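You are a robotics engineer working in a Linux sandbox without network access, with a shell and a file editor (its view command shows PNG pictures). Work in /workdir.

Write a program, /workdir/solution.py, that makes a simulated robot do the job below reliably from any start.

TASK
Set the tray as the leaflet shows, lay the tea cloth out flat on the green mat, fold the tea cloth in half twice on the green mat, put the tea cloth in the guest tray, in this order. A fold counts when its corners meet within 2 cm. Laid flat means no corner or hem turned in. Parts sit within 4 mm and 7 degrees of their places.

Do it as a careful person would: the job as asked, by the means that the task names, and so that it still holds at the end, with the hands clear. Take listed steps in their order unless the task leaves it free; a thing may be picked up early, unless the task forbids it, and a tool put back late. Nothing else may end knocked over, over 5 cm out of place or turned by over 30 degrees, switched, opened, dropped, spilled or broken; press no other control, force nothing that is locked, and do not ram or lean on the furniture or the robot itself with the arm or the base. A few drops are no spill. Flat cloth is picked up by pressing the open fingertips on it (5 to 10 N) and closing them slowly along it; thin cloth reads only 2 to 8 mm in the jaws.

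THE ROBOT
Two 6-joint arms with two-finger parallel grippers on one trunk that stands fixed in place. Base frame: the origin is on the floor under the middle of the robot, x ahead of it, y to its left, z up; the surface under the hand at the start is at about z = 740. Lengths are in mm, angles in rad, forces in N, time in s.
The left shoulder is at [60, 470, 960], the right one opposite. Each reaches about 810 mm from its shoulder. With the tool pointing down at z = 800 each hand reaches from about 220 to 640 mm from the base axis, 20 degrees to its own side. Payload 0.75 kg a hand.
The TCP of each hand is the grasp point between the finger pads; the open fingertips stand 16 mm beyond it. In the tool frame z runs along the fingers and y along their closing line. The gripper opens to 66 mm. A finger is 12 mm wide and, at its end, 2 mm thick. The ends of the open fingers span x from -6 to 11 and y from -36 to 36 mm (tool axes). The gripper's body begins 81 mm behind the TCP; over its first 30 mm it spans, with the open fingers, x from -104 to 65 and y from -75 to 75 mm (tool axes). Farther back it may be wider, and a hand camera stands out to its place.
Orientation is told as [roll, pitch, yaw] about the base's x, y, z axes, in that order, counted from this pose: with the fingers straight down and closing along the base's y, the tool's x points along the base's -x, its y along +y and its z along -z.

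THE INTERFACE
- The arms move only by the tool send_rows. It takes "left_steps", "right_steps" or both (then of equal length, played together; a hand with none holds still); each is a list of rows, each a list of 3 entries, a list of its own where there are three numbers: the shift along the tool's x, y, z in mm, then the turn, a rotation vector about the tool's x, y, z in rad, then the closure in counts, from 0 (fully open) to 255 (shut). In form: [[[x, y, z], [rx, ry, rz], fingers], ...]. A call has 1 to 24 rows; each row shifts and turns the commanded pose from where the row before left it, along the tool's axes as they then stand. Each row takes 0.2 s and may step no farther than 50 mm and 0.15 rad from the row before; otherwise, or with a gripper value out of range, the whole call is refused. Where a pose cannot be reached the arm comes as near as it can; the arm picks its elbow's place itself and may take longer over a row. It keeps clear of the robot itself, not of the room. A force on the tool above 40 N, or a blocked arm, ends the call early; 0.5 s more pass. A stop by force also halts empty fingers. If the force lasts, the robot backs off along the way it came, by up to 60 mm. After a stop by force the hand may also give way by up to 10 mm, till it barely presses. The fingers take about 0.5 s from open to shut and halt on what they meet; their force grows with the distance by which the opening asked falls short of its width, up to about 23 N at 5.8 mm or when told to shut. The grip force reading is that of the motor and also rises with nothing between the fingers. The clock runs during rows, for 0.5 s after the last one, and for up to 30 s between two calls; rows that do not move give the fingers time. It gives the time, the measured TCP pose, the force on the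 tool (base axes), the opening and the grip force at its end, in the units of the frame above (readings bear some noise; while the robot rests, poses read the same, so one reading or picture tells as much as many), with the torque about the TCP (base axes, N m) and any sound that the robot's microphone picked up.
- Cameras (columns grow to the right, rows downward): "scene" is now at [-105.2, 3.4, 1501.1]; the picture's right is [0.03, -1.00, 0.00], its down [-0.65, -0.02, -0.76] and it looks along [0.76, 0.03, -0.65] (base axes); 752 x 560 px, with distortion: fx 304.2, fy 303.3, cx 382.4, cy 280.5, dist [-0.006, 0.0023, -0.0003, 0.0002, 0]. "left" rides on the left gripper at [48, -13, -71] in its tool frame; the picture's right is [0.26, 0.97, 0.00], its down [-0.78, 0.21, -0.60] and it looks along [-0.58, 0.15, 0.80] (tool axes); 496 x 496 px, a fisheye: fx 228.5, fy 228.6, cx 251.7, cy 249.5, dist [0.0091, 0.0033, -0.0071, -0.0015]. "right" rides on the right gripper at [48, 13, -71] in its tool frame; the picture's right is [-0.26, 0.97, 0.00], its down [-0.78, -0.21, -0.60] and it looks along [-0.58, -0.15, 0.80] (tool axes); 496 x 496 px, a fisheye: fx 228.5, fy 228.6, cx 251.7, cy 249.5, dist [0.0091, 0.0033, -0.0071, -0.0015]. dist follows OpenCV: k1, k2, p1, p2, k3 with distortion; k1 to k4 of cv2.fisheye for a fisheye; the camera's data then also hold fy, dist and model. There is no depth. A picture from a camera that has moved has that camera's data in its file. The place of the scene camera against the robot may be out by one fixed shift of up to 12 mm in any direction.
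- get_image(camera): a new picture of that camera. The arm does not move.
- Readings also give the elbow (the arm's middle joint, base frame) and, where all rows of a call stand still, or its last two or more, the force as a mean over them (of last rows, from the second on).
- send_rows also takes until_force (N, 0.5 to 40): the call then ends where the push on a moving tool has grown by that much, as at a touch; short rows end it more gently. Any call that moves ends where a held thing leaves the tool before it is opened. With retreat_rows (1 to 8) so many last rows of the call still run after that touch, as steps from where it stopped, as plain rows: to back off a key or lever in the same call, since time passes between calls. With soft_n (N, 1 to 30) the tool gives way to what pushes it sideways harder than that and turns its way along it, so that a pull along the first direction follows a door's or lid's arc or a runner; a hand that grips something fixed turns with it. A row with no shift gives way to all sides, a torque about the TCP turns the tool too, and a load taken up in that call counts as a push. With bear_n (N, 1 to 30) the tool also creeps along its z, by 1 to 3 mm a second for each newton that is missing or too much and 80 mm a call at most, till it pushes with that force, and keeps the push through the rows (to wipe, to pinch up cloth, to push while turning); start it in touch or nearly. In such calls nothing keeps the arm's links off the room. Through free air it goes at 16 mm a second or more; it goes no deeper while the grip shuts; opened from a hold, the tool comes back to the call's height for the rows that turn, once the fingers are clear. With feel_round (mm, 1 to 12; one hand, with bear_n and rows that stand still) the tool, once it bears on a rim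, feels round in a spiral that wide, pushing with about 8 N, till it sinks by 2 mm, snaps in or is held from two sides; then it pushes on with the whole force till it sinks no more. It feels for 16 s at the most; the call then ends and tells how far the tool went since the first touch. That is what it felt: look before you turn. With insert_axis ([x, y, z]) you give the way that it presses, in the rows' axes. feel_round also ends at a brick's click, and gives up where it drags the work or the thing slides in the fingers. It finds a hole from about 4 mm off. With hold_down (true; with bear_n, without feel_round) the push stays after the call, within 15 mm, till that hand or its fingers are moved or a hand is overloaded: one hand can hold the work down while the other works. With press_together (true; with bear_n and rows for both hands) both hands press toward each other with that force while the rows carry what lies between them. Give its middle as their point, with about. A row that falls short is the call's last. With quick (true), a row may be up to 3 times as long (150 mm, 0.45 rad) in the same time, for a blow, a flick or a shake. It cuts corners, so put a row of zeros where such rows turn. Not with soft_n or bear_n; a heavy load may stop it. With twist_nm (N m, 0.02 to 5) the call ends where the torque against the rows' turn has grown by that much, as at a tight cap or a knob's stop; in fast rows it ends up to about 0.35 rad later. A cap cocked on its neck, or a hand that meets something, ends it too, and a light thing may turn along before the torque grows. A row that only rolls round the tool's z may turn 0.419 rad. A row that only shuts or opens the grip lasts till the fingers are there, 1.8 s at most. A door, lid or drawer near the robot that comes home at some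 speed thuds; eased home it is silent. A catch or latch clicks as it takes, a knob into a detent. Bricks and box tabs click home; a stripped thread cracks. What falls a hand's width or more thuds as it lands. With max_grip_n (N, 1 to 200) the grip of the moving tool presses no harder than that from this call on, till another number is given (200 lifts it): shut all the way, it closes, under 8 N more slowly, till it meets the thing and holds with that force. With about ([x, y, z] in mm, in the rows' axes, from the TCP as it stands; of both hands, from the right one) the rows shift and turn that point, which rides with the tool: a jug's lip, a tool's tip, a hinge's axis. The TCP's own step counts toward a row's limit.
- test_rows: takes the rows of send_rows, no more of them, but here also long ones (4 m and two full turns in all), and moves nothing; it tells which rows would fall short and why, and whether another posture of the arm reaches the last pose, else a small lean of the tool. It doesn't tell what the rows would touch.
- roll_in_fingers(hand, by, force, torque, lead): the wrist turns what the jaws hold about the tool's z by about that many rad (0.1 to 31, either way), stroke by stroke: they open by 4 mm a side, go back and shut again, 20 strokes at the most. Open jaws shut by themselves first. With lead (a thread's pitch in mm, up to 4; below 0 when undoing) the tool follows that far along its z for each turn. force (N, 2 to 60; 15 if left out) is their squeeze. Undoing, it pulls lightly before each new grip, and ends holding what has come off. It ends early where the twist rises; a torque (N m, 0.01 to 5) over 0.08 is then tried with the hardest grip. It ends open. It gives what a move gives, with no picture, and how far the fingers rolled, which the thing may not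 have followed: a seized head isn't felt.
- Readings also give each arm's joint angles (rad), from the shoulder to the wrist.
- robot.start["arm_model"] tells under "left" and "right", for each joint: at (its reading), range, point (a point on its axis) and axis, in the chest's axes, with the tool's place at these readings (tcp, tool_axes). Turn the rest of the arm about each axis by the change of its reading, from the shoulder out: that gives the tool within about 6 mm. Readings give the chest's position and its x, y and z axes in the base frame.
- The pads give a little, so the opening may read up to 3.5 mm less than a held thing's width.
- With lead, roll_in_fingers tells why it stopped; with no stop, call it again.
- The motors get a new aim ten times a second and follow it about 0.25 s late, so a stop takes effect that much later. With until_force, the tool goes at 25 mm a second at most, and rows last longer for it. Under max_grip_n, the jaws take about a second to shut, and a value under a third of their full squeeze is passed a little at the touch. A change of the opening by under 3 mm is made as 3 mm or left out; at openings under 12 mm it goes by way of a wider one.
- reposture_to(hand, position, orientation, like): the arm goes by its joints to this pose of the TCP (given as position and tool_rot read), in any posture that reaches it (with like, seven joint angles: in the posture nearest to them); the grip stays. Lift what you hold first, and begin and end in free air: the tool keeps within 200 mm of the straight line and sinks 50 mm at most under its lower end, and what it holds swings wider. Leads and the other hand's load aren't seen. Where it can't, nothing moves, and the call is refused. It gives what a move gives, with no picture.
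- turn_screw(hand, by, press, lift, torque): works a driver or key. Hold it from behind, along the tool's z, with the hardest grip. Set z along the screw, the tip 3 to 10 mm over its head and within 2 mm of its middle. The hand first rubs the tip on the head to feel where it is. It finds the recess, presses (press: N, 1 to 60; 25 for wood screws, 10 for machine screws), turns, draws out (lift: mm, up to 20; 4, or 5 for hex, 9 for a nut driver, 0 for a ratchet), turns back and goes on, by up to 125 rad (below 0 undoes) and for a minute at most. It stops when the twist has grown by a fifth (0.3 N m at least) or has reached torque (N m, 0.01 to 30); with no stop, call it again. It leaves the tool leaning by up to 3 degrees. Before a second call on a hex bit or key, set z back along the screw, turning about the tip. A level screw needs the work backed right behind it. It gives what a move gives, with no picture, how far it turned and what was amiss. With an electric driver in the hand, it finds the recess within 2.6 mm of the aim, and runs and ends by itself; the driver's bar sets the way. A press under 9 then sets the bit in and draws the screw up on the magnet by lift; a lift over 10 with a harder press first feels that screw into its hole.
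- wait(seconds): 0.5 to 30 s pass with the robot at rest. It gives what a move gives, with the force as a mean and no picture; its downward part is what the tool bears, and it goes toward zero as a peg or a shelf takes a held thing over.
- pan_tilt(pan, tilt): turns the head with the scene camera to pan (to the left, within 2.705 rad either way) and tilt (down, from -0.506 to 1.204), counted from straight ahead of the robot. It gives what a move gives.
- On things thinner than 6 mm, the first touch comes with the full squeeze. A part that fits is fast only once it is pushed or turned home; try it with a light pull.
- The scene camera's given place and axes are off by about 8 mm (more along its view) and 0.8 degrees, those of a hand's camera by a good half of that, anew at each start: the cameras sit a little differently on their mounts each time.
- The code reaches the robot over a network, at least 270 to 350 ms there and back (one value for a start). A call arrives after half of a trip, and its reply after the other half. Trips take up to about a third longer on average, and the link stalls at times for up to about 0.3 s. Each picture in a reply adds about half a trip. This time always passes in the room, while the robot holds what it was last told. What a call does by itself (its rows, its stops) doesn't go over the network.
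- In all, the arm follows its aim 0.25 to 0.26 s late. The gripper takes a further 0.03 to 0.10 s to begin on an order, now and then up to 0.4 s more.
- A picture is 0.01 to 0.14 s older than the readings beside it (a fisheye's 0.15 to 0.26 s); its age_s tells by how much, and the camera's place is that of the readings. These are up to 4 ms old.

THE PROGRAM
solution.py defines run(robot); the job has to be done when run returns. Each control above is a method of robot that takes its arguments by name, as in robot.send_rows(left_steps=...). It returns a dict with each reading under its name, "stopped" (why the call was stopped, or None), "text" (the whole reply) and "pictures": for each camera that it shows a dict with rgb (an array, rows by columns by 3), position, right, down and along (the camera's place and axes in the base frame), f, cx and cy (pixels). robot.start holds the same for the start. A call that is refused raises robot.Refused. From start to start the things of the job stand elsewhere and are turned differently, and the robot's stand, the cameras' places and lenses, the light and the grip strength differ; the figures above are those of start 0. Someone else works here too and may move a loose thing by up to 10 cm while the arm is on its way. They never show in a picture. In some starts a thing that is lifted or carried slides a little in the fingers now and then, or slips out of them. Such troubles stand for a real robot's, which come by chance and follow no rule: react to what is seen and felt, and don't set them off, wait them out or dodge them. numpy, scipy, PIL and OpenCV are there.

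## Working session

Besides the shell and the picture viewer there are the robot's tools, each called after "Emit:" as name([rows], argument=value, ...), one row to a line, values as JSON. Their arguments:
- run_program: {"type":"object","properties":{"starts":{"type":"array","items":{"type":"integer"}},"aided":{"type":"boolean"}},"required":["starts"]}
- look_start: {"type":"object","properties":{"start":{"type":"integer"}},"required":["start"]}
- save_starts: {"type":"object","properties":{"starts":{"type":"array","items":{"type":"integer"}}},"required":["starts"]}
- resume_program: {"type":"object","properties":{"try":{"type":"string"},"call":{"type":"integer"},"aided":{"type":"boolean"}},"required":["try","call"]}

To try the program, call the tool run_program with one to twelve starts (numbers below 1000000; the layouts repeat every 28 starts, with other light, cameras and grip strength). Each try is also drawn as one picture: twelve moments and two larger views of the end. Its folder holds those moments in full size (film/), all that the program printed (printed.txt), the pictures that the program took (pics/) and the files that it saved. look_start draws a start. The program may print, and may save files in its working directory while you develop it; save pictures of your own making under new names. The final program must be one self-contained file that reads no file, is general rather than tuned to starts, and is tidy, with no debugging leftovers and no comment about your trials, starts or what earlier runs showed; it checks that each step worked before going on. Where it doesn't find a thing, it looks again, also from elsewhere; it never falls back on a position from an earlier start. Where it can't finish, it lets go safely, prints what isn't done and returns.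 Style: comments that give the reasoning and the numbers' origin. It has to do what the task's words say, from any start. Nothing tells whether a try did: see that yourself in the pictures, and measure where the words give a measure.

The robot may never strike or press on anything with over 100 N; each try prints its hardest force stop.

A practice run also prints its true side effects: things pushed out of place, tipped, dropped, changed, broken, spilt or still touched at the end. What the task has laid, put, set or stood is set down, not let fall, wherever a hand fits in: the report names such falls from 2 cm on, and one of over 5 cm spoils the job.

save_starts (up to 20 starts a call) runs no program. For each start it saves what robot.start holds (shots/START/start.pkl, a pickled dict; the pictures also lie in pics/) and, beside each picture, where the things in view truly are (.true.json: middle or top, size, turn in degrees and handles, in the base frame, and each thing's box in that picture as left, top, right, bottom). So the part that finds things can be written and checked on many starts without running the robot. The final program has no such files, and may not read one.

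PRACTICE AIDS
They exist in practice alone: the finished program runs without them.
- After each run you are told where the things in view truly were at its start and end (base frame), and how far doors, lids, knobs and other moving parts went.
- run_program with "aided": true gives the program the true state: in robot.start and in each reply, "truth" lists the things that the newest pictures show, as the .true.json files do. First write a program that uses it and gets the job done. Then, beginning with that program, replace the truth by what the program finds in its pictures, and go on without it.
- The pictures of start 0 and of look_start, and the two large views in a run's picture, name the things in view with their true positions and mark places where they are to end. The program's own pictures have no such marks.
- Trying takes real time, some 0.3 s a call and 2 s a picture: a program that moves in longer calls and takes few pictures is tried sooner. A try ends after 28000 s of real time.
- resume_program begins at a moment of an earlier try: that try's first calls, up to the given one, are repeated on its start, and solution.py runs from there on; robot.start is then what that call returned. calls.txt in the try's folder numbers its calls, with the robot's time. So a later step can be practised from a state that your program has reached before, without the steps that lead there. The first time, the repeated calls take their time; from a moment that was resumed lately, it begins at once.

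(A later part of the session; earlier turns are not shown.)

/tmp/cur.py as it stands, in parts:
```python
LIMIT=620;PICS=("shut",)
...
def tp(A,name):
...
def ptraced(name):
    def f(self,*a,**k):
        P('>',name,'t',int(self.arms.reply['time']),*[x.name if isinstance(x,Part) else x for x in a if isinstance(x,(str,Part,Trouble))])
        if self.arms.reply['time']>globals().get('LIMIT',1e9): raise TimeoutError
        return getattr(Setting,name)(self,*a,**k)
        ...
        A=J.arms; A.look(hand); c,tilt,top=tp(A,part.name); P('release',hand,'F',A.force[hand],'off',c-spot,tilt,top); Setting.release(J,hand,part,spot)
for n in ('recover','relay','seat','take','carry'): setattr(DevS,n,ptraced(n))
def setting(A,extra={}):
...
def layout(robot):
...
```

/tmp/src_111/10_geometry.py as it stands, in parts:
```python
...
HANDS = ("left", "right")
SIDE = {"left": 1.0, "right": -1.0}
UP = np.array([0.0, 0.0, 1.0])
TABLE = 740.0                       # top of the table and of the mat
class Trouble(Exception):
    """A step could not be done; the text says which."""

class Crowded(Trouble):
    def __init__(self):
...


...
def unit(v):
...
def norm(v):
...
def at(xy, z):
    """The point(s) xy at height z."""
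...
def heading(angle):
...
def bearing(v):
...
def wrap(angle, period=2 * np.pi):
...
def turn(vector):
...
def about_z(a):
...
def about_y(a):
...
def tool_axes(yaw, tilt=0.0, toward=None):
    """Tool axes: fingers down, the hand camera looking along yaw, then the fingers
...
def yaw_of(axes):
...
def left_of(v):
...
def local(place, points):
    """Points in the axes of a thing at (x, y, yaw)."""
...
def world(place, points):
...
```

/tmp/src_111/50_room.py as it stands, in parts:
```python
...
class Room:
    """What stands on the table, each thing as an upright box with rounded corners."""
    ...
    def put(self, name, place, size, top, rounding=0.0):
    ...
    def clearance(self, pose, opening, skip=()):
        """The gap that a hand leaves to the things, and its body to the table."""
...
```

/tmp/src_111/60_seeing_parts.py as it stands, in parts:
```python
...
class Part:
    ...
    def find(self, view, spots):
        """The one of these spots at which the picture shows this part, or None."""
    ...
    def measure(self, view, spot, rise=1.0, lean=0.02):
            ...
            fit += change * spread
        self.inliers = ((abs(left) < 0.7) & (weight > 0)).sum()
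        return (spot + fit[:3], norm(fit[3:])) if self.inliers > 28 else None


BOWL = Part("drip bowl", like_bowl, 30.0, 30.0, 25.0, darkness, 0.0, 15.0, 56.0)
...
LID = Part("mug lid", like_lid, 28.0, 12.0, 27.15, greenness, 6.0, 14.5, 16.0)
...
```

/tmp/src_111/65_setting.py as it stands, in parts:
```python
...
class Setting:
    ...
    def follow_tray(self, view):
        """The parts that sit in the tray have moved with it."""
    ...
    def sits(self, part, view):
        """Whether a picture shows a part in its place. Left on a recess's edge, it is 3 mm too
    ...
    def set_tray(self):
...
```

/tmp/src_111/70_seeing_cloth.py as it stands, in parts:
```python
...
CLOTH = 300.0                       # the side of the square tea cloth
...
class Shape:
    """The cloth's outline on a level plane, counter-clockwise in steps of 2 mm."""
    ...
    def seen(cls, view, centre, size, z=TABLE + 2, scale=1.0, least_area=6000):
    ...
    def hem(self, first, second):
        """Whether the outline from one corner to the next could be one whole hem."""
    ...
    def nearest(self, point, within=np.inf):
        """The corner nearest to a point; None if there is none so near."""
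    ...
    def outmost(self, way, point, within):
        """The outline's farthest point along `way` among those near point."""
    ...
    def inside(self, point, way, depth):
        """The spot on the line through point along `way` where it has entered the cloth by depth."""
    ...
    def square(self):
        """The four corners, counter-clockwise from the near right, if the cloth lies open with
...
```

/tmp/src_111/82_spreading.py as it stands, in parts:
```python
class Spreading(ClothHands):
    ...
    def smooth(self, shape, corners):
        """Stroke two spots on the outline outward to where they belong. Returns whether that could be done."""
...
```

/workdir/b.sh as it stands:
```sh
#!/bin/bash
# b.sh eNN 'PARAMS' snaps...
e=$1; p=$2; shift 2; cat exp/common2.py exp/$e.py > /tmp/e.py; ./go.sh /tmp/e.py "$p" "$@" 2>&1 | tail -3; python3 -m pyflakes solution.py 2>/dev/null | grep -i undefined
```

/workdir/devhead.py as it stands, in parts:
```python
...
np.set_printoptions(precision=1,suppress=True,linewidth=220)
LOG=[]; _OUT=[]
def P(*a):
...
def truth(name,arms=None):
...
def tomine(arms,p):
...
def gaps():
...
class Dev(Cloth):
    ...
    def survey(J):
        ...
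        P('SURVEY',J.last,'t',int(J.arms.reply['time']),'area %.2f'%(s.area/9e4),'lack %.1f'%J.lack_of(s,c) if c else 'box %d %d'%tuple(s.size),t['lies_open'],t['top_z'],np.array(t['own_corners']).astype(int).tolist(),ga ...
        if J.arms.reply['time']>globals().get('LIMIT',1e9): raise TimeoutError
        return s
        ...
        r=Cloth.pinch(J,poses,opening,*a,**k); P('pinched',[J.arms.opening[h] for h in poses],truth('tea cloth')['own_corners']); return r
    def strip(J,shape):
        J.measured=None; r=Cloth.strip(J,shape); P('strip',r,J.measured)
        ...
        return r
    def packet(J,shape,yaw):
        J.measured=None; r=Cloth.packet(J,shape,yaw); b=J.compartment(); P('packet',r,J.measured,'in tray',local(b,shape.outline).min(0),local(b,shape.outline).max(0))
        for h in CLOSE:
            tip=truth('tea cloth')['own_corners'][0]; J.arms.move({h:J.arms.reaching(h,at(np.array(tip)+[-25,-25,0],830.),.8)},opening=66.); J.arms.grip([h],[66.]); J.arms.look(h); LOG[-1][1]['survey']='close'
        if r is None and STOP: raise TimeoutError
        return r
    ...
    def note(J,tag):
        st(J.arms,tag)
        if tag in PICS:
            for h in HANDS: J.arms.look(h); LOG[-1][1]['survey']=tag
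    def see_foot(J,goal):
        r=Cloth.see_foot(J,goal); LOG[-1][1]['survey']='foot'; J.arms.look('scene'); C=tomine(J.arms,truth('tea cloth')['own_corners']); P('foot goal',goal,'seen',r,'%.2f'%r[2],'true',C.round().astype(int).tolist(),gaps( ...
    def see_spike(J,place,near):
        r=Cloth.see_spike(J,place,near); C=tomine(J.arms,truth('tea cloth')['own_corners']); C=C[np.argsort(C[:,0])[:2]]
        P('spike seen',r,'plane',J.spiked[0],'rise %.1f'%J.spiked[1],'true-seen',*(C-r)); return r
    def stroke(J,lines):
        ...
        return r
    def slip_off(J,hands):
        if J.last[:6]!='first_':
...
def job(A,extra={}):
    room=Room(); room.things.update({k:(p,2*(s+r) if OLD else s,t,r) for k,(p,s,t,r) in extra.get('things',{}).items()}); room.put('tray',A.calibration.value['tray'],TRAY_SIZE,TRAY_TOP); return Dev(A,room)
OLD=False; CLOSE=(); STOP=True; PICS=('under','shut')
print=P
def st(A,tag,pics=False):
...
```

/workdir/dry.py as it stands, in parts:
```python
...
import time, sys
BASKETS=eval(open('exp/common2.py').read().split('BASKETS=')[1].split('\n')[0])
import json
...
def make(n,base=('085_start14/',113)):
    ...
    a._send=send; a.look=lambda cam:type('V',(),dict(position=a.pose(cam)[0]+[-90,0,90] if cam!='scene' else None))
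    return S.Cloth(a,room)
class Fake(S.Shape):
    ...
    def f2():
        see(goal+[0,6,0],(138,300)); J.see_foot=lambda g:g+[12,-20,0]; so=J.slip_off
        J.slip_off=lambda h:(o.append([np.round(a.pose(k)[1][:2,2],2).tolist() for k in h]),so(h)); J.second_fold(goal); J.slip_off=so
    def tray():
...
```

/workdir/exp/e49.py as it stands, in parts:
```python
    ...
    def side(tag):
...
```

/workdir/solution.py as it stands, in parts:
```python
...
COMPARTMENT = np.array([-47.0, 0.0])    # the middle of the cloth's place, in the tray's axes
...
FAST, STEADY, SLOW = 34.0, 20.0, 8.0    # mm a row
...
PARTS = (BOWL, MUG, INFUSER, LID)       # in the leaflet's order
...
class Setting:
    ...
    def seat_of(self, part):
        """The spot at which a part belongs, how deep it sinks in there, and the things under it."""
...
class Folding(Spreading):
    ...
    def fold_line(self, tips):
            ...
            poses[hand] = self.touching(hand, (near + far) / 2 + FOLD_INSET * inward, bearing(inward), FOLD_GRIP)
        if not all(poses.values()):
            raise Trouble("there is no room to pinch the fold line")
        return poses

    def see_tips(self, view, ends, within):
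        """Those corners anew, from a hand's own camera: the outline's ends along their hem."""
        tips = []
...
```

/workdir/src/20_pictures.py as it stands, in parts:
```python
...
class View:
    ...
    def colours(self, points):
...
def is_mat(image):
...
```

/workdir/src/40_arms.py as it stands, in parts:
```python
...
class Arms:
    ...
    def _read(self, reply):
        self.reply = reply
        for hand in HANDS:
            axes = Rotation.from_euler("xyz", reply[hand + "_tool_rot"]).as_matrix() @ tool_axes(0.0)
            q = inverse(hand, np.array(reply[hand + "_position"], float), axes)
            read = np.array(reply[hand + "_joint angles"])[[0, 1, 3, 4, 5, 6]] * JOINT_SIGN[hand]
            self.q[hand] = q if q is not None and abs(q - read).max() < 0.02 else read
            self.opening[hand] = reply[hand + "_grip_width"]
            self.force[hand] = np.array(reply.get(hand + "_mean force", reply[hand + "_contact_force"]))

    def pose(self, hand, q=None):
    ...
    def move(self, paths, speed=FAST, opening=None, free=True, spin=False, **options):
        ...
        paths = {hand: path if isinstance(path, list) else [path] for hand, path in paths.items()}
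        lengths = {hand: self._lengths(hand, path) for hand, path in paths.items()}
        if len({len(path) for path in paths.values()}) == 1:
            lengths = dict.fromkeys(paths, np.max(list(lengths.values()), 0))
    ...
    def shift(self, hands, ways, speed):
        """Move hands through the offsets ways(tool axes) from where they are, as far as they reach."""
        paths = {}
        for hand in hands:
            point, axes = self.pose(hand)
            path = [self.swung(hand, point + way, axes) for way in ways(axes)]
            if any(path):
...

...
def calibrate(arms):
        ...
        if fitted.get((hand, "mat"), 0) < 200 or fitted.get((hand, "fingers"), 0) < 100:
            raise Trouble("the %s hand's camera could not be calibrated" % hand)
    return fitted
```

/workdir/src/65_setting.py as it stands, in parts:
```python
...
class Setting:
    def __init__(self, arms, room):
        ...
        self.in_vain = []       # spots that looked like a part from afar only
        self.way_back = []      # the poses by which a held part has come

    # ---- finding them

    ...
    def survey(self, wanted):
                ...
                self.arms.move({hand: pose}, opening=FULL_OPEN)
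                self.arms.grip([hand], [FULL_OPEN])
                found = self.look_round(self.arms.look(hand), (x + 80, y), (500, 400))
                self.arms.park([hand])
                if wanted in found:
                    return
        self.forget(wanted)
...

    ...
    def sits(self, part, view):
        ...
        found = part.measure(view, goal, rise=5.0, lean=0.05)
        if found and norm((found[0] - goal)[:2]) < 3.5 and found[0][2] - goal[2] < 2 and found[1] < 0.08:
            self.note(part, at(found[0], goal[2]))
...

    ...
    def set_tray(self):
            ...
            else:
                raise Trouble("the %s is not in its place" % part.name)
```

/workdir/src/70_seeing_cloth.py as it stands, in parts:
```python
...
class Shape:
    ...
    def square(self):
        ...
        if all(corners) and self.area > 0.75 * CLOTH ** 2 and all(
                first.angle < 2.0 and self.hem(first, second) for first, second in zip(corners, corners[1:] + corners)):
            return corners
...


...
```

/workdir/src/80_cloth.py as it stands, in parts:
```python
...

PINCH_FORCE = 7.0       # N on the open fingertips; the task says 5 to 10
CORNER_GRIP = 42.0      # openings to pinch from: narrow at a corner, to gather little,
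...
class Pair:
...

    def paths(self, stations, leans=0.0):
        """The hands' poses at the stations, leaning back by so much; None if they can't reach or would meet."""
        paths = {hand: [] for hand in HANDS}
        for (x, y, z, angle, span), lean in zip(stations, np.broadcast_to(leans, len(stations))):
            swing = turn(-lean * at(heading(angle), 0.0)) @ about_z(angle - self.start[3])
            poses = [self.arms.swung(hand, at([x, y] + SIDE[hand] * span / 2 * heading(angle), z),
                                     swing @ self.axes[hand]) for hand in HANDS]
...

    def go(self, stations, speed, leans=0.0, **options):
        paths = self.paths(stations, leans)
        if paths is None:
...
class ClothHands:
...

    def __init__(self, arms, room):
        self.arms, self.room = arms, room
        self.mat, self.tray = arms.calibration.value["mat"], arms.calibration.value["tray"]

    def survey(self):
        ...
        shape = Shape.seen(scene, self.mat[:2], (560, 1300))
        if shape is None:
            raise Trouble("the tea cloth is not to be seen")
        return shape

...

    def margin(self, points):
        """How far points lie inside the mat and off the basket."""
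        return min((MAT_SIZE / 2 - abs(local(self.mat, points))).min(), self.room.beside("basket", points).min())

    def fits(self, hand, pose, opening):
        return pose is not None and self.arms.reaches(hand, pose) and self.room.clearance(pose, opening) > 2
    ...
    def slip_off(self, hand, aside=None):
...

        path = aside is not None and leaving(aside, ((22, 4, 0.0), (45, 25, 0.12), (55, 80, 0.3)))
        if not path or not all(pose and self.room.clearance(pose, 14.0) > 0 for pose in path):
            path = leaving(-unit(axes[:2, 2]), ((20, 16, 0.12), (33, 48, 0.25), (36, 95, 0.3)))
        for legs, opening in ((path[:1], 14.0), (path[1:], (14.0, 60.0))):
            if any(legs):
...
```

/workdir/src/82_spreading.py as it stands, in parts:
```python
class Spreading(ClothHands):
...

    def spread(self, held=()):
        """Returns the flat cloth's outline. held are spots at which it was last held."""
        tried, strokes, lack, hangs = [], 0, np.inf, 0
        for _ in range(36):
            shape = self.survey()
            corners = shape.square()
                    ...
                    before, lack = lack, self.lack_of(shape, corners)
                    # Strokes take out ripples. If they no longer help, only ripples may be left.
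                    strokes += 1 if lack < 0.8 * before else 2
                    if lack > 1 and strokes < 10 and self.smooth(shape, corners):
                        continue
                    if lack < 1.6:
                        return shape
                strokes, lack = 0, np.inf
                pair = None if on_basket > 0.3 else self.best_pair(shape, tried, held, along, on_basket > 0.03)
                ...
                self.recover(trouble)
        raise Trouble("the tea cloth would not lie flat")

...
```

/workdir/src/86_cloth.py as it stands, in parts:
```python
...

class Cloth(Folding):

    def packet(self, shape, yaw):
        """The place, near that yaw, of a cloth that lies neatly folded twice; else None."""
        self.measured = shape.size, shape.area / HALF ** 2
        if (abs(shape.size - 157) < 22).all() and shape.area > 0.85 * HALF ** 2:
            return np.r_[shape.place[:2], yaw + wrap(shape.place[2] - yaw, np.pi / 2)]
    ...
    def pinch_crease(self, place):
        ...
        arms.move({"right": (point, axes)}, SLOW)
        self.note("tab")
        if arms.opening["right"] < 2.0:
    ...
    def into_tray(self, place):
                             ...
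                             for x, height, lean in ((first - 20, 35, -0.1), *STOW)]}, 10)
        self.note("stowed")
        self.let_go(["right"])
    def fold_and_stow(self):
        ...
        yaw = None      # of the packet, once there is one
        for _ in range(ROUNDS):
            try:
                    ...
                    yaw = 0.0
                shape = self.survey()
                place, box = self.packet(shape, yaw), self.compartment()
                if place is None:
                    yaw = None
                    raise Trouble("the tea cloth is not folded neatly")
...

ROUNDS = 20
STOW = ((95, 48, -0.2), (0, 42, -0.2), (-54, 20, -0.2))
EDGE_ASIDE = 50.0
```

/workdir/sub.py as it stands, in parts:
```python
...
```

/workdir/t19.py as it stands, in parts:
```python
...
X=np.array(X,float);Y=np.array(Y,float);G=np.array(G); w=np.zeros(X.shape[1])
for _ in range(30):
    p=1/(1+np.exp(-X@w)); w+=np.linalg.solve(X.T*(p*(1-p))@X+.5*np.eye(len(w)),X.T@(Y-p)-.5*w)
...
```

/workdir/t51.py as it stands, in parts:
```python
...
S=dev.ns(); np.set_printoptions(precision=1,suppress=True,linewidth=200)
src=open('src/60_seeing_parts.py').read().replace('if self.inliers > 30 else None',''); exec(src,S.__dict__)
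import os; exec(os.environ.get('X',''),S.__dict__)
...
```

```bash
cd /workdir; cat > src/84_folding.py <<'EOF'


# ----------------------------------------------------------------- folding
# The place of a strip (the cloth folded once) has its x from the crease to the hems.

HALF = CLOTH / 2
LOWEST_LEAN = 0.73      # leaning further, a gripper's body would meet the table
FOLD_GRIP = 49.0        # the cloth buckles in steps of a sixth of 100 mm; this takes three of them
FOLD_INSET = 17.0       # from an edge to the middle of the 12 mm wide fingertips
TAB = 16.0              # what such a pinch leaves between the fingertips and the crease
STRIP_X = 475.0         # as far as the right hand reaches with the strip's far end
FOOT_X = 450.0          # as near as the strip's far end may come while the wrists stay off the trunk
CREASE_TILT = {"left": 0.2, "right": 0.55}      # keeps the grippers apart along the crease
# How the hanging halves come down: the fingertips' way ahead of the crease's place, their way
# aside and their height, the crease's twist, and the lean of the left and the right hand.
# The hems touch down first, and the rest follows a taut hanging curve.
LAY = np.array([[175, -15, 175, 0, 1.0, 0.35], [175, -15, 152, 0, 1.0, 0.35], [146, -15, 137, 0, 1.0, 0.35],
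                [116, -15, 123, 0, 1.0, 0.35], [88, -15, 106, 0, 0.92, 0.3], [62, -12, 87, 0, 0.82, 0.2],
                [46, -6, 70, 0, 0.75, 0.1], [34, 0, 50, 0, 0.7, 0.0]])
# The left hand raises the crease's near end: its shift in the strip's axes, its lean and its turn.
RAISE = (((5, 6, 30), 0.85, 0.1), ((36, 25, 92), 1.0, 0.2))
DRAWN_IN = np.array([-20.0, -3.0])      # how the hems' corners follow that
SPIKE_GRIP = (19.0, 20.0)               # they are gripped so far up the end's edge, and so deep
HEMS_INSET = 59.0                       # from the strip's middle to the right hand's fingertips
# Radii on which the fingertips swing round the second crease: half a side less the grip's depth,
# and a little less on the way, where the cloth bends over its own weight.
PAGE = np.array([118, 116, 113, 111, 112, 115, 117])
SLANT = 0.05  #dev
SIDEWAYS = True  #dev


def on_crease(lean, over):
    """The left hand's axes at a strip's crease, in the strip's axes, with the cloth turned over by that angle."""
    return about_y(-lean) @ tool_axes(np.pi / 2 + over)


def on_hems(lean, over):
    """The same for the right hand at the strip's end."""
    lean = np.pi / 2 - (np.pi / 2 - lean) * np.cos(over)    # it stays above the cloth, whichever face is up
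    return turn([-over, 0, 0]) @ tool_axes(SLANT + np.pi, lean, SLANT + np.pi / 2)


class Folding(Spreading):
    bias = dict.fromkeys(HANDS, 0.0)    # how far beyond the middle the fold line is pinched

    def note(self, tag):  #dev
        pass  #dev
  #dev
    # ---- the first fold
    # Carried corner to corner, so stiff a cloth buckles into a Z. So the hands pinch the fold line
    # itself and lift it: both halves then hang side by side, equally long, and are laid down together.

    def fold_line(self, tips):
        """The pinches at the middles of the two side hems, whose ends are tips[hand], near one first."""
        poses = {}
        for hand, (near, far) in tips.items():
            inward = left_of(unit(far - near)) * -SIDE[hand]
            poses[hand] = self.touching(hand, (near + far) / 2 + FOLD_INSET * inward, bearing(inward), FOLD_GRIP)
        if not all(poses.values()):
            raise Trouble("there is no room to pinch the fold line")
        return poses

    def see_tips(self, view, ends, within):
        """Those corners anew, from a hand's own camera: the outline's ends along their hem."""
        tips = []
        for end, other in zip(ends, ends[::-1]):
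            shape = Shape.seen(view, end, 130.0, scale=0.5, least_area=800)
            corner = shape and shape.nearest(end, within)
            if not corner:
                raise Trouble("a corner of the tea cloth is not where it was")
            way = unit(end - other)
            tips.append(corner.point + way * ((shape.outmost(way, corner.point, 9) - corner.point) @ way))
        return np.array(tips)

    def pinch_fold_line(self, shape):
        """Pinch the middles of both side hems. Returns the poses."""
        arms = self.arms
        tips = np.array([corner.tip for corner in shape.square()])
        tips = {"left": tips[[3, 2]], "right": tips[[0, 1]]}
        self.come_over({hand: arms.swung(hand, point + 120 * UP, axes)
                        for hand, (point, axes) in self.fold_line(tips).items()}, FULL_OPEN)
        arms.grip(HANDS, [FULL_OPEN])
        views = {hand: arms.look(hand) for hand in HANDS}
        tips = {hand: self.see_tips(views[hand], ends, 25) for hand, ends in tips.items()}
        poses = self.fold_line({hand: ends + self.bias[hand] * unit(ends[1] - ends[0]) for hand, ends in tips.items()})
        for hand, (point, axes) in poses.items():      # the hem is seldom quite straight
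            near = Shape.seen(views[hand], point, 130.0, scale=0.5, least_area=800)
            if near:
                poses[hand] = at(near.inside(point[:2], heading(yaw_of(axes)), FOLD_INSET), point[2]), axes
        # A pinch that has taken one step of the cloth too many reads over 8 mm.
        if not self.pinch(poses, FOLD_GRIP, 48.0, within=1.8) and max(arms.opening.values()) < 5:
            # If the crease has formed a step beside the middle, one half looks some 25 mm the longer.
            arms.grip(HANDS, [0])
            drawn = {hand: self.see_tips(arms.look(hand), ends + 0.1 * (ends[::-1] - ends), 35) for hand, ends in tips.items()}
            longer = {hand: np.diff(norm(ends - arms.pose(hand)[0][:2]))[0] for hand, ends in drawn.items()}
            print(longer)  #dev
            if max(map(abs, longer.values())) < 15:
                return poses
            self.bias = {hand: 3.0 * np.sign(longer[hand]) * (abs(longer[hand]) >= 15) for hand in HANDS}
        self.bear_down(poses, PINCH_FORCE - 1)
        arms.glide(HANDS, np.linspace(14, FULL_OPEN, 9))
        raise Trouble("the fold line could not be pinched evenly")

    def hanging(self, place, span, stations):
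        """The hands' paths with the fold line; the stations are like those of LAY."""
        paths = {hand: [] for hand in HANDS}
        for ahead, aside, height, twist, *leans in stations:
            middle = np.r_[world(place, [TAB - HALF / 2 + ahead, aside]), place[2] + twist]
            for hand, lean, over in zip(HANDS, leans, (0.0, np.pi)):
                tilt = CREASE_TILT[hand] * min(leans[0] / 0.7, 1)
                axes = about_z(middle[2]) @ turn([tilt, 0, 0]) @ on_crease(lean, over)
                point = at(world(middle, [0, -SIDE[hand] * span / 2]), TABLE + height)
                paths[hand].append(self.arms.swung(hand, point, axes))
        return paths

    def first_fold(self, shape):
        """Fold the flat cloth into a strip that points at the robot. The left hand keeps hold of the
        crease's near end. Returns the strip's place."""
        arms, place = self.arms, self.strip_place()
        *middle, angle, span = Pair(arms, self.room, self.pinch_fold_line(shape)).start
        # Straight up first, so that both halves are drawn in alike.
        lifted = np.r_[local(place, middle) + [HALF / 2 - TAB, 0], 165, wrap(angle + np.pi / 2 - place[2]), 0, 0]
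        arms.move(self.hanging(place, span, [lifted]), 14)
        self.note("lifted")  #dev
        # The hands lean early and turn late: so they pass each other.
        shares = (np.arange(1, 7)[:, None] / 6) ** np.array([1, 1, 1, 1.5, 0.35, 0.45])
        arms.move(self.hanging(place, span, lifted + shares * (LAY[0] - lifted)), STEADY)
        arms.grip(HANDS, [0] * 3)       # the swinging dies away
        arms.move(self.hanging(place, span, LAY[1:]), 10)
        if not all(map(arms.holds, HANDS)):
            raise Trouble("the fold line has slipped from a hand")
        # By now the halves cling to each other, and the far hand is at the end of its reach.
        arms.grip(["right"], [32.0])
        arms.shift(["right"], lambda axes: (16 * UP, [0, -25, 50], [0, -130, 110]), 14)
        arms.park(["right"])
        point = at(world(place, [TAB - HALF / 2 + 16, -span / 2]), TABLE + 18)
        arms.move({"left": self.leaning("left", point, lambda lean: about_z(place[2]) @ on_crease(lean, 0.0), LOWEST_LEAN)}, 10)
        self.note("laid")  #dev
        return place

    def strip_place(self):
        """Where the strip is laid: with its hems toward the tray, and room for the left hand beside the basket."""
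        low, high = self.free_width()
        return np.array([min(STRIP_X, self.mat[0] + 40), max(np.clip(high - 160, -130, -100), min(low + 82, -60)), -np.pi / 2])

    def leaning(self, hand, point, axes_at, lean):
        """The pose at point with as much of that lean as there is room for."""
        for lean in np.arange(lean, -0.01, -0.08):
            pose = self.arms.unwound(hand, point, axes_at(lean), -SIDE[hand])
            if self.fits(hand, pose, 14.0):
                return pose
        raise Trouble("the %s hand can't reach where the cloth has to go" % hand)

    # ---- the second fold
    # Two layers that hang free splay apart, and a pinch from above often misses the lower one. So the
    # hands take the strip's near end by its faces and turn it over like a page, while the far end
    # stays on the mat.

    def take_corners(self, place):
        """The left hand raises the crease's end over the strip. The end's edge then stands as a straight
        spike on the hems' corners, and the right hand shuts sideways on both of them."""
        arms, axes = self.arms, about_z(place[2])
        point = arms.pose("left")[0]
        arms.move({"left": [self.leaning("left", point + axes @ way, lambda lean: axes @ on_crease(lean, over), lean)
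                            for way, lean, over in RAISE]}, SLOW)
        self.note("raised")  #dev
        tip, along = world(place, np.array([HALF / 2, -HALF]) + DRAWN_IN), axes[:, 1]
        held = tool_axes(place[2] + np.pi / 2 + 0.25, 0.7)      # turned so that its body clears the tray
        for deeper in (0.0, 7.0, 14.0):
            tip = self.see_spike(place, tip[:2], held)
            edge = unit(arms.pose("left")[0] - FOLD_INSET * along - tip)
            grip = tip + SPIKE_GRIP[0] * edge + (SPIKE_GRIP[1] + deeper) * along
            path = [arms.swung("right", grip - back * along + rise * UP, held)
                    for back, rise in ((42 + deeper, 14), (36 + deeper, 2), (0, 0))]
            if not all(pose and self.room.clearance(pose, FULL_OPEN, ["deck", "tray"]) > 2 for pose in path):
                raise Trouble("there is no room to grip the hems' corners")
            arms.move({"right": path}, SLOW, FULL_OPEN)
            self.note("under")  #dev
            arms.glide(["right"], np.linspace(FULL_OPEN, 14, 6)[1:])
            arms.grip(["right"], [0, 0])
            self.note("shut")  #dev
            if arms.opening["right"] > 2.05:        # one layer alone reads under 2 mm
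                return
            arms.glide(["right"], np.linspace(14, FULL_OPEN, 6))
            arms.move({"right": path[1::-1]}, SLOW)
        raise Trouble("the hems' corners could not be gripped together")

    def see_spike(self, place, near, axes):
        """The spike's tip. It may hang clear of the mat, so the lines of sight from two places are crossed."""
        arms, sights = self.arms, []
        for aside in (70, 15):
            hover = at(near, TABLE + 60) + about_z(place[2]) @ [aside, -15, 0]
            self.come_over({"right": arms.swung("right", hover, axes)}, FULL_OPEN)
            arms.grip(["right"], [FULL_OPEN])
            view = arms.look("right")
            shape = Shape.seen(view, near, 160.0, TABLE + 3, 0.5, 500)
            if shape is None:
                raise Trouble("the hems' corners are not to be seen")
            spot = at(shape.outmost(heading(place[2] - 1.0), near, 50), shape.z)
            sights.append((spot, (view.position - spot) / (view.position - spot)[2]))
        (first, first_way), (spot, way) = sights
        rise = (first - spot) @ (way - first_way) / norm(way - first_way) ** 2
        return spot + np.clip(rise, 1, 30) * way

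    def page(self, foot, span, stations, slack):
        """The hands' paths with the strip's end. foot is the place of the other end. A station is the
        fingertips' distance from that, their height, and the angle by which the end has turned over.
        The crease's side hangs slacker than the hems'; the left hand goes so much farther out."""
        paths, axes = {hand: [] for hand in HANDS}, about_z(foot[2])
        for distance, height, angle in stations:
            left, right = at(world(foot, [[HEMS_INSET - span, -distance], [HEMS_INSET, -distance]]), TABLE + height)
            left += slack * axes @ [0, -np.cos(angle), np.sin(angle)]
            # The left wrist's range ends short of the half turn.
            paths["left"].append(self.leaning("left", left, lambda lean: axes @ on_crease(lean, min(angle, 2.65)),
                                              LOWEST_LEAN + 0.35 * np.sin(angle)))
            paths["right"].append(self.leaning("right", right, lambda lean: axes @ on_hems(lean, angle), LOWEST_LEAN))
        return paths

    def second_fold(self, place):
        arms = self.arms
        self.take_corners(place)
        # Lifting draws the far end in to where the hands reach it, and clear of the tray.
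        span = norm(arms.pose("left")[0] - arms.pose("right")[0]) - 2
        foot = np.r_[world(place, [0, HALF]), place[2]]
        goal = np.array([max(FOOT_X, self.mat[0] - MAT_SIZE[0] / 2 + HALF + 15), place[1] + 18, place[2]])
        up = self.page(foot, span, [(270, 80, 0.5)], 0.0), self.page(goal, span, [(175, 110, 0.9), (170, 145, 1.3)], 18.0)
        arms.move({hand: up[0][hand] + up[1][hand] for hand in HANDS}, SLOW)
        foot = self.see_foot(goal)
        angles = np.array([0.0, 0.22, 0.44, 0.6, 0.78, 0.89, 1.0]) * np.pi / 2
        stations = np.c_[HALF - 5 - PAGE * np.sin(angles), 10 + (PAGE - 10) * np.cos(angles), np.pi / 2 + angles]
        arms.move(self.page(foot, span, stations, 10.0), SLOW)
        self.note("down")  #dev
        if not all(map(arms.holds, HANDS)):
            raise Trouble("the strip's end has slipped from a hand")
        self.slip_off("left")
        self.note("half")  #dev
        self.slip_off("right", heading(foot[2]))

    def see_foot(self, foot):
        """The place of the strip's far end, which lies about at foot. The grippers hide its
        corners, so the place is fitted to what shows of its two sides and its end."""
        self.arms.grip(HANDS, [0])
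        shape = Shape.seen(self.arms.look("scene"), foot[:2], 340.0, least_area=3000)
        if shape is None:
            raise Trouble("the strip's far end is not to be seen")
        normals = left_of(unit(np.roll(shape.outline, 3, 0) - np.roll(shape.outline, -3, 0)))
        beside = shape.view.colours(at(shape.outline + 6 * normals, TABLE))
        free = (is_mat(beside) | is_table(beside)) & (beside[:, 1] > 60)
        points, normals = shape.outline[free], normals[free]
        fit, spread = foot.copy(), np.array([30, 30, 0.03])
        for gate in (80, 40, 15, 6, 4, 4):
            outward = heading(fit[2] + np.array([0, 0.5, 1]) * np.pi)
            edge = (normals @ outward.T).argmax(1)
            misses = ((points - fit[:2]) * outward[edge]).sum(1) - np.array([HALF / 2, 0, HALF / 2])[edge]
            flat = local(fit, points)[:, 1] > -max(gate, 60)    # beyond 60 mm the strip leaves the mat
            weights = (((normals * outward[edge]).sum(1) > 0.85) & flat & (abs(misses) < gate)) / 3.0 ** 2
            levers = np.c_[outward[edge], (left_of(points - fit[:2]) * outward[edge]).sum(1)] * spread
            fit += spread * np.linalg.solve(levers.T * weights @ levers + np.eye(3),
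                                            levers.T * weights @ misses - (fit - foot) / spread)
        return fit
EOF
cat > src/90_run.py <<'EOF'


# ----------------------------------------------------------------- the job

def run(robot):
    arms = Arms(robot)
    to_do = ["setting the tray", "laying out, folding and stowing the tea cloth"]
    try:
        calibrate(arms)
        setting = Setting(arms, Room())
        setting.set_tray()
        del to_do[0]
        Cloth(setting).fold_and_stow()
        del to_do[0]
        to_do += ["the %s no longer shows in its place" % part.name for part in setting.strayed()]
    except (Trouble, OutOfTime, robot.Refused) as trouble:
        print("giving up:", trouble)
        # Each step sets down what it holds before it gives up.
        with suppress(Trouble):
            arms.grip(HANDS, [FULL_OPEN])
            arms.park()
    print("not done: " + "; ".join(to_do) if to_do else "done")
EOF
cat > /tmp/ed4.py <<'EOF'
from sub import *
sub('src/10_geometry.py',('''class Crowded(Trouble):''','''class OutOfTime(Exception):
    """Trying again has gone on for too long."""


class Crowded(Trouble):'''))
sub('src/40_arms.py',('''        lengths = {hand: self._lengths(hand, path) for hand, path in paths.items()}
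''','''        if not all(map(all, paths.values())):
            raise Trouble("a hand can't reach where it has to go")
        lengths = {hand: self._lengths(hand, path) for hand, path in paths.items()}
'''),('''calibrated" % hand)
    return fitted
''','''calibrated" % hand)
'''))
sub('src/60_seeing_parts.py',('''        self.inliers = ((abs(left) < 0.7) & (weight > 0)).sum()
        return (spot + fit[:3], norm(fit[3:])) if self.inliers > 28 else None
''','''        on_rim = ((abs(left) < 0.7) & (weight > 0)).sum()
        self.inliers = on_rim  #dev
        return (spot + fit[:3], norm(fit[3:])) if on_rim > 28 else None
'''))
sub('src/65_setting.py',
('''        self.way_back = []      # the poses by which a held part has come
''','''        self.way_back = []      # the poses by which a held part has come
        room.put("tray", self.tray, TRAY_SIZE, TRAY_TOP)
'''),
('''norm((found[0] - goal)[:2]) < 3.5 and found[0][2] - goal[2] < 2 and''','''norm((found[0] - goal)[:2]) < 5 and found[0][2] - goal[2] < 2 and'''),
('''        arms.grip([hand], [FULL_OPEN])
        return self.sits(part, arms.look(hand))
''','''        arms.grip([hand], [FULL_OPEN])
        # A finger or a gleam may spoil one picture, so a second one is taken from another side.
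        return self.sits(part, arms.look(hand)) or self.sits(
            part, self.hover(hand, (end[0], about_z(0.4) @ axes), goal[2] + part.height + 12))
'''),
('''            else:
                raise Trouble("the %s is not in its place" % part.name)
''','''            else:
                raise Trouble("the %s is not in its place" % part.name)

    def strayed(self):
        """Those of the two uppermost parts that the scene camera doesn't show where they were set."""
        scene, around = self.arms.look("scene"), at(np.mgrid[-8:9:4, -8:9:4].reshape(2, -1).T, 0.0)
        return [part for part in (BOWL, LID) if part.find(scene, self.spots[part] + around) is None]
'''))
sub('src/70_seeing_cloth.py',('first.angle < 2.0 and self.hem','first.angle < 2.2 and self.hem'))
sub('src/80_cloth.py',
('''    def paths(self, stations, leans=0.0):
        """The hands' poses at the stations, leaning back by so much; None if they can't reach or would meet."""''',
'''    def paths(self, stations):
        """The hands' poses at the stations; None if they can't reach or would meet."""'''),
('''        for (x, y, z, angle, span), lean in zip(stations, np.broadcast_to(leans, len(stations))):
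            swing = turn(-lean * at(heading(angle), 0.0)) @ about_z(angle - self.start[3])
''','''        for x, y, z, angle, span in stations:
            swing = about_z(angle - self.start[3])
'''),
('''    def go(self, stations, speed, leans=0.0, **options):
        paths = self.paths(stations, leans)''','''    def go(self, stations, speed, **options):
        paths = self.paths(stations)'''),
('''    def __init__(self, arms, room):
        self.arms, self.room = arms, room
        self.mat, self.tray = arms.calibration.value["mat"], arms.calibration.value["tray"]
''','''    def __init__(self, setting):
        self.arms, self.room, self.mat, self.tray = setting.arms, setting.room, setting.mat, setting.tray
        self.follow_tray = setting.follow_tray
'''),
('''        if shape is None:
            raise Trouble("the tea cloth is not to be seen")
''','''        for hand in HANDS:
            if shape is None:       # each hand looks from above at its side of the table
                self.arms.move({hand: self.arms.reaching(hand, np.array([400.0, 200 * SIDE[hand], 1000.0]), 0.0, 0.3)})
                shape = Shape.seen(self.arms.look(hand), self.mat[:2], (560, 1300))
                self.arms.park([hand])
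        if shape is None:
            raise Trouble("the tea cloth is not to be seen")
'''),
('''    def margin(self, points):
        """How far points lie inside the mat and off the basket."""
        return min((MAT_SIZE / 2 - abs(local(self.mat, points))).min(), self.room.beside("basket", points).min())

''',''),
('''        paths = {}
        for hand, (point, axes) in poses.items():
            above = None
''','''        if not all(poses.values()):
            raise Trouble("the tea cloth is out of reach")
        paths = {}
        for hand, (point, axes) in poses.items():
            above = None
'''),
('''PINCH_FORCE = 7.0 ''','''PATIENCE = 1400.0       # s on the robot's clock, some twice the job, after which it is not laid out anew
PINCH_FORCE = 7.0 '''))
sub('src/82_spreading.py',
('''    def spread(self, held=()):
        """Returns the flat cloth's outline. held are spots at which it was last held."""
        tried, strokes, lack, hangs = [], 0, np.inf, 0
        for _ in range(36):
''','''    def spread(self):
        """Returns the flat cloth's outline."""
        tried, held, strokes, lack, hangs = [], [], 0, np.inf, 0
        while self.arms.reply["time"] < PATIENCE:
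'''),
('''                    # Strokes take out ripples. If they no longer help, only ripples may be left.
                    strokes += 1 if lack < 0.8 * before else 2
                    if lack > 1 and strokes < 10 and self.smooth(shape, corners):
                        continue
                    if lack < 1.6:
                        return shape
''','''                    # Strokes take out ripples. The longer they fail to help, the more of a ripple may
                    # stay; but never a corner that is turned in.
                    strokes += 1 if lack < 0.8 * before else 2
                    enough = min(1 + 0.06 * max(strokes - 1, 0) + 0.2 * max(hangs - 3, 0), 2.6)
                    if lack < enough and max(corner.blunt for corner in corners) < 12:
                        return shape
                    if strokes < 10 and self.smooth(shape, corners):
                        continue
                    if lack < 1.6:
                        return shape
'''),
('raise Trouble("the tea cloth would not lie flat")','raise OutOfTime("the tea cloth would not lie flat")'))
sub('src/86_cloth.py',
('''

class Cloth(Folding):''','''EDGE_ASIDE = 50.0                   # toward the hems, whose corners would part first
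# Over the rim and down: the fingertips' x in the compartment, their height and their lean.
STOW = ((95, 48, -0.2), (0, 42, -0.2), (-54, 20, -0.2))


class Cloth(Folding):'''),
('        self.measured = shape.size, shape.area / HALF ** 2\n','        self.measured = shape.size, shape.area / HALF ** 2  #dev\n'),
('self.note("tab")','self.note("tab")  #dev'),('self.note("stowed")','self.note("stowed")  #dev'),
('range(ROUNDS)','range(30)'),
('''                shape = self.survey()
                place, box''','''                shape = self.survey()
                if self.room.beside("tray", shape.outline).min() > 0:
                    self.follow_tray(shape.view)
                place, box'''))
cut('src/86_cloth.py','\n\nROUNDS = 20',None,'')
EOF
PYTHONPATH=. python3 /tmp/ed4.py; tail -5 src/86_cloth.py; cat dev.py mk.py; grep -n "margin(" src/*.py
```

```text
                else:
                    self.into_tray(place)
            except Trouble as trouble:
                self.recover(trouble)
        raise Trouble("the tea cloth is not folded and in the tray")
import sys,glob,pickle,numpy as np
def build(mods=None):
    fs=sorted(glob.glob('/workdir/src/*.py'))
    return ''.join(open(f).read() for f in fs if mods is None or int(f.split('/')[-1][:2])<=mods)
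def ns(mods=None):
    import types
    m=types.ModuleType('sol'); sys.modules['sol']=m; exec(compile(build(mods),'sol','exec'),m.__dict__); return m
"mk.py exp.py [run_dir:call ...]: dev build; snapshots are keyed by the robot's time and left position"
import sys,pickle,base64,glob; from dev import build
s=build()+open('devhead.py').read(); B={}
for a in sys.argv[2:]:
    d,c=a.split(':'); c=int(c); sn=pickle.load(open(f'runs/{d}/snap.pkl','rb'))
    B[a]=(c,pickle.loads(sn[c])[0]['q']['left'].tolist(),base64.b64encode(sn[c]))
s+='BLOBS=%r\n'%B
s+=open(sys.argv[1]).read(); compile(s,'s','exec'); open('solution.py','w').write(s)
```

```bash
cd /workdir; cat > /tmp/ed5.py <<'EOF'
from sub import *
p='devhead.py'
cut(p,'    def strip(J,shape):','    def packet(J','')
cut(p,'        for h in CLOSE:','        if r is None and STOP','''        if CLOSE and J.last in('second_fold','into_tray'):
            A=J.arms; C=tomine(A,truth('tea cloth')['own_corners']).mean(0); d=unit(C[:2]-shape.place[:2]); z=C[2]
            for off,up,yw,tilt in ((-25*d,62,bearing(d),0.),(15*d,50,bearing(-d),.1),(30*heading(bearing(d)-.78),45,bearing(-d)-.78,.3)):
                pose=A.swung('right',at(C[:2]+off,z+up),tool_axes(yw,tilt))
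                if J.fits('right',pose,66.) and J.room.clearance(pose,66.)>8:
                    try: J.come_over({'right':pose},66.); A.grip(['right'],[66.]); A.look('right'); LOG[-1][1]['survey']='close'; A.shift(['right'],lambda a:[at([0,0],880-A.pose('right')[0][2])],FAST)
                    except Trouble as t: P('close',t)
            A.park()
''')
sub(p,("if J.arms.reply['time']>globals().get('LIMIT',1e9): raise TimeoutError","if _time.time()-T0>LIMIT: raise TimeoutError"),
("LOG=[]; _OUT=[]","LOG=[]; _OUT=[]; T0=_time.time()"),
("def see_spike(J,place,near):\n        r=Cloth.see_spike(J,place,near)","def see_spike(J,place,near,axes):\n        r=Cloth.see_spike(J,place,near,axes)"),
("'plane',J.spiked[0],'rise %.1f'%J.spiked[1],",""),
("room.put('tray',A.calibration.value['tray'],TRAY_SIZE,TRAY_TOP); return Dev(A,room)","return Dev(Setting(A,room))"),
("r=Cloth.see_foot(J,goal); LOG[-1][1]['survey']='foot'; J.arms.look('scene');","r=Cloth.see_foot(J,goal); LOG[-1][1]['survey']='foot'; J.arms.look('right'); LOG[-1][1]['survey']='foot'; J.arms.look('scene');"),
("        st(J.arms,tag)\n","        if tag in('lifted','raised','under','tab'): return\n        st(J.arms,tag)\n"))
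cut(p,'    def slip_off(J,hands):','for n in (','')
sub('exp/common2.py',("if self.arms.reply['time']>globals().get('LIMIT',1e9): raise TimeoutError","if _time.time()-T0>LIMIT: raise TimeoutError"))
sub('dry.py',("return S.Cloth(a,room)","return S.Cloth(S.Setting(a,room))"),
("J.slip_off=lambda h:(o.append([np.round(a.pose(k)[1][:2,2],2).tolist() for k in h]),so(h)); J.second_fold","J.slip_off=lambda h,*w:(so(h,*w),o.append((h,a.pose(h)[0].round().tolist()))); J.second_fold"))
EOF
PYTHONPATH=. python3 /tmp/ed5.py
cat > exp/e64.py <<'EOF'

@harness
def run(robot):
    lay=layout(robot); A=Arms(robot); calibrate(A); P('layout',lay,'t',A.reply['time'])
    if lay in FULL:
        K=setting(A); K.set_tray(); A.park(); A.look('scene')
        P('SET',A.reply['time'],{p.name:((tp(A,p.name)[0]-K.seat_of(p)[0]).round(1).tolist(),tp(A,p.name)[1]) for p in PARTS},[p.name for p in K.strayed()]); J=Dev(K)
    else:
        J=job(A); t=A.calibration.value['tray']
        J.room.put('mug',np.r_[world(t,[100,-48]),0],(58,58),851.,28.); J.room.put('bowl',np.r_[world(t,[100,48]),0],(58,58),776.,28.)
    J.fold_and_stow(); P('DONE',gaps(),local(J.tray,J.survey().place)-COMPARTMENT)
EOF
(python3 dry.py '(1,2,9,15)' | grep -v "left': np" &  python3 dry.py '(23,7,25,18)' | grep -v "left': np"; wait); ./b.sh e64 'LIMIT=1380;PICS=();CLOSE=1;STOP=False;FULL=(3,10,15,23)'; head -c 300 /tmp/cur.py; grep -n "^OLD=\|^LIMIT" solution.py
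```

```text
1 [465. -70.] 400 -100.0 [('left', [439.0, -16.0, 853.0]), ('right', [425.0, -218.0, 830.0]), [[0.01, 0.01], [-0.02, -0.2]]]
2 [415.  80.] 310 -60.0 [('left', [441.0, 36.0, 853.0]), ('right', [463.0, -134.0, 858.0]), [[0.01, 0.0], [0.01, -0.19]]]
9 [465.  30.] 394 -88.0 [('left', [440.0, -4.0, 853.0]), ('right', [425.0, -207.0, 830.0]), [[0.01, 0.0], [-0.01, -0.2]]]
15 [ 415. -120.] 400 -100.0 [('left', [440.0, -5.0, 853.0]), ('right', [425.0, -218.0, 830.0]), [[0.01, 0.0], [-0.02, -0.2]]]
23 [ 415. -170.] 346 -130.0 [('left', [440.0, -30.0, 850.0]), ('right', [427.0, -247.0, 834.0]), [[0.01, 0.01], [-0.01, -0.2]]]
7 [515. -70.] 400 -100.0 [('left', [479.0, -15.0, 853.0]), ('right', [468.0, -217.0, 839.0]), [[0.01, 0.01], [-0.02, -0.2]]]
25 [ 415. -120.] 374 -106.0 [('left', [438.0, -9.0, 852.0]), ('right', [425.0, -224.0, 831.0]), [[0.01, 0.01], [-0.02, -0.2]]]
18 [465.  30.] 400 -88.0 [('left', [440.0, -4.0, 853.0]), ('right', [425.0, -207.0, 830.0]), [[0.01, 0.0], [-0.01, -0.2]]]
LIMIT=1380;PICS=();CLOSE=1;STOP=False;FULL=(3,10,15,23)
def tc(A,tag,pics=()):
    A.look('scene'); LOG[-1][1]['survey']=tag; t=truth('tea cloth'); C=tomine(A,t['own_corners'])
    P(tag,[A.pose(h)[0].round().astype(int).tolist() for h in HANDS],[A.opening[h] for h in HANDS],C.round().astype(int).to2651:OLD=False; CLOSE=(); STOP=True; PICS=('under','shut')
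2659:LIMIT=1380;PICS=();CLOSE=1;STOP=False;FULL=(3,10,15,23)
```

```bash
cd /workdir; cat > /tmp/ed6.py <<'EOF'
from sub import *
sub('src/80_cloth.py',('''        path = aside is not None and leaving(aside, ((22, 4, 0.0), (45, 25, 0.12), (55, 80, 0.3)))
        if not path or not all(pose and self.room.clearance(pose, 14.0) > 0 for pose in path):
            path = leaving(-unit(axes[:2, 2]), ((20, 16, 0.12), (33, 48, 0.25), (36, 95, 0.3)))
''','''        paths = [leaving(aside, ((22, rise, 0.0), (45, rise + 21, 0.12), (55, 80, 0.3))) for rise in (4, 10, 16) if aside is not None]
        path = next((path for path in paths if all(pose and self.room.clearance(pose, 14.0) > 0 for pose in path)),
                    leaving(-unit(axes[:2, 2]), ((20, 16, 0.12), (33, 48, 0.25), (36, 95, 0.3))))
'''))
EOF
PYTHONPATH=. python3 /tmp/ed6.py; python3 dry.py '(2,22)' | grep -v "left': np"; ./b.sh e64 'LIMIT=1380;PICS=();CLOSE=1;STOP=False;FULL=(3,10,15,23)'; rm -rf /tmp/src_112; cp -r src /tmp/src_112
```

```text
2 [415.  80.] 310 -60.0 [('left', [441.0, 36.0, 853.0]), ('right', [428.0, -177.0, 838.0]), [[0.01, 0.0], [0.01, -0.19]]]
22 [465.  30.] 400 -88.0 [('left', [440.0, -4.0, 853.0]), ('right', [425.0, -207.0, 830.0]), [[0.01, 0.0], [-0.01, -0.2]]]
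```

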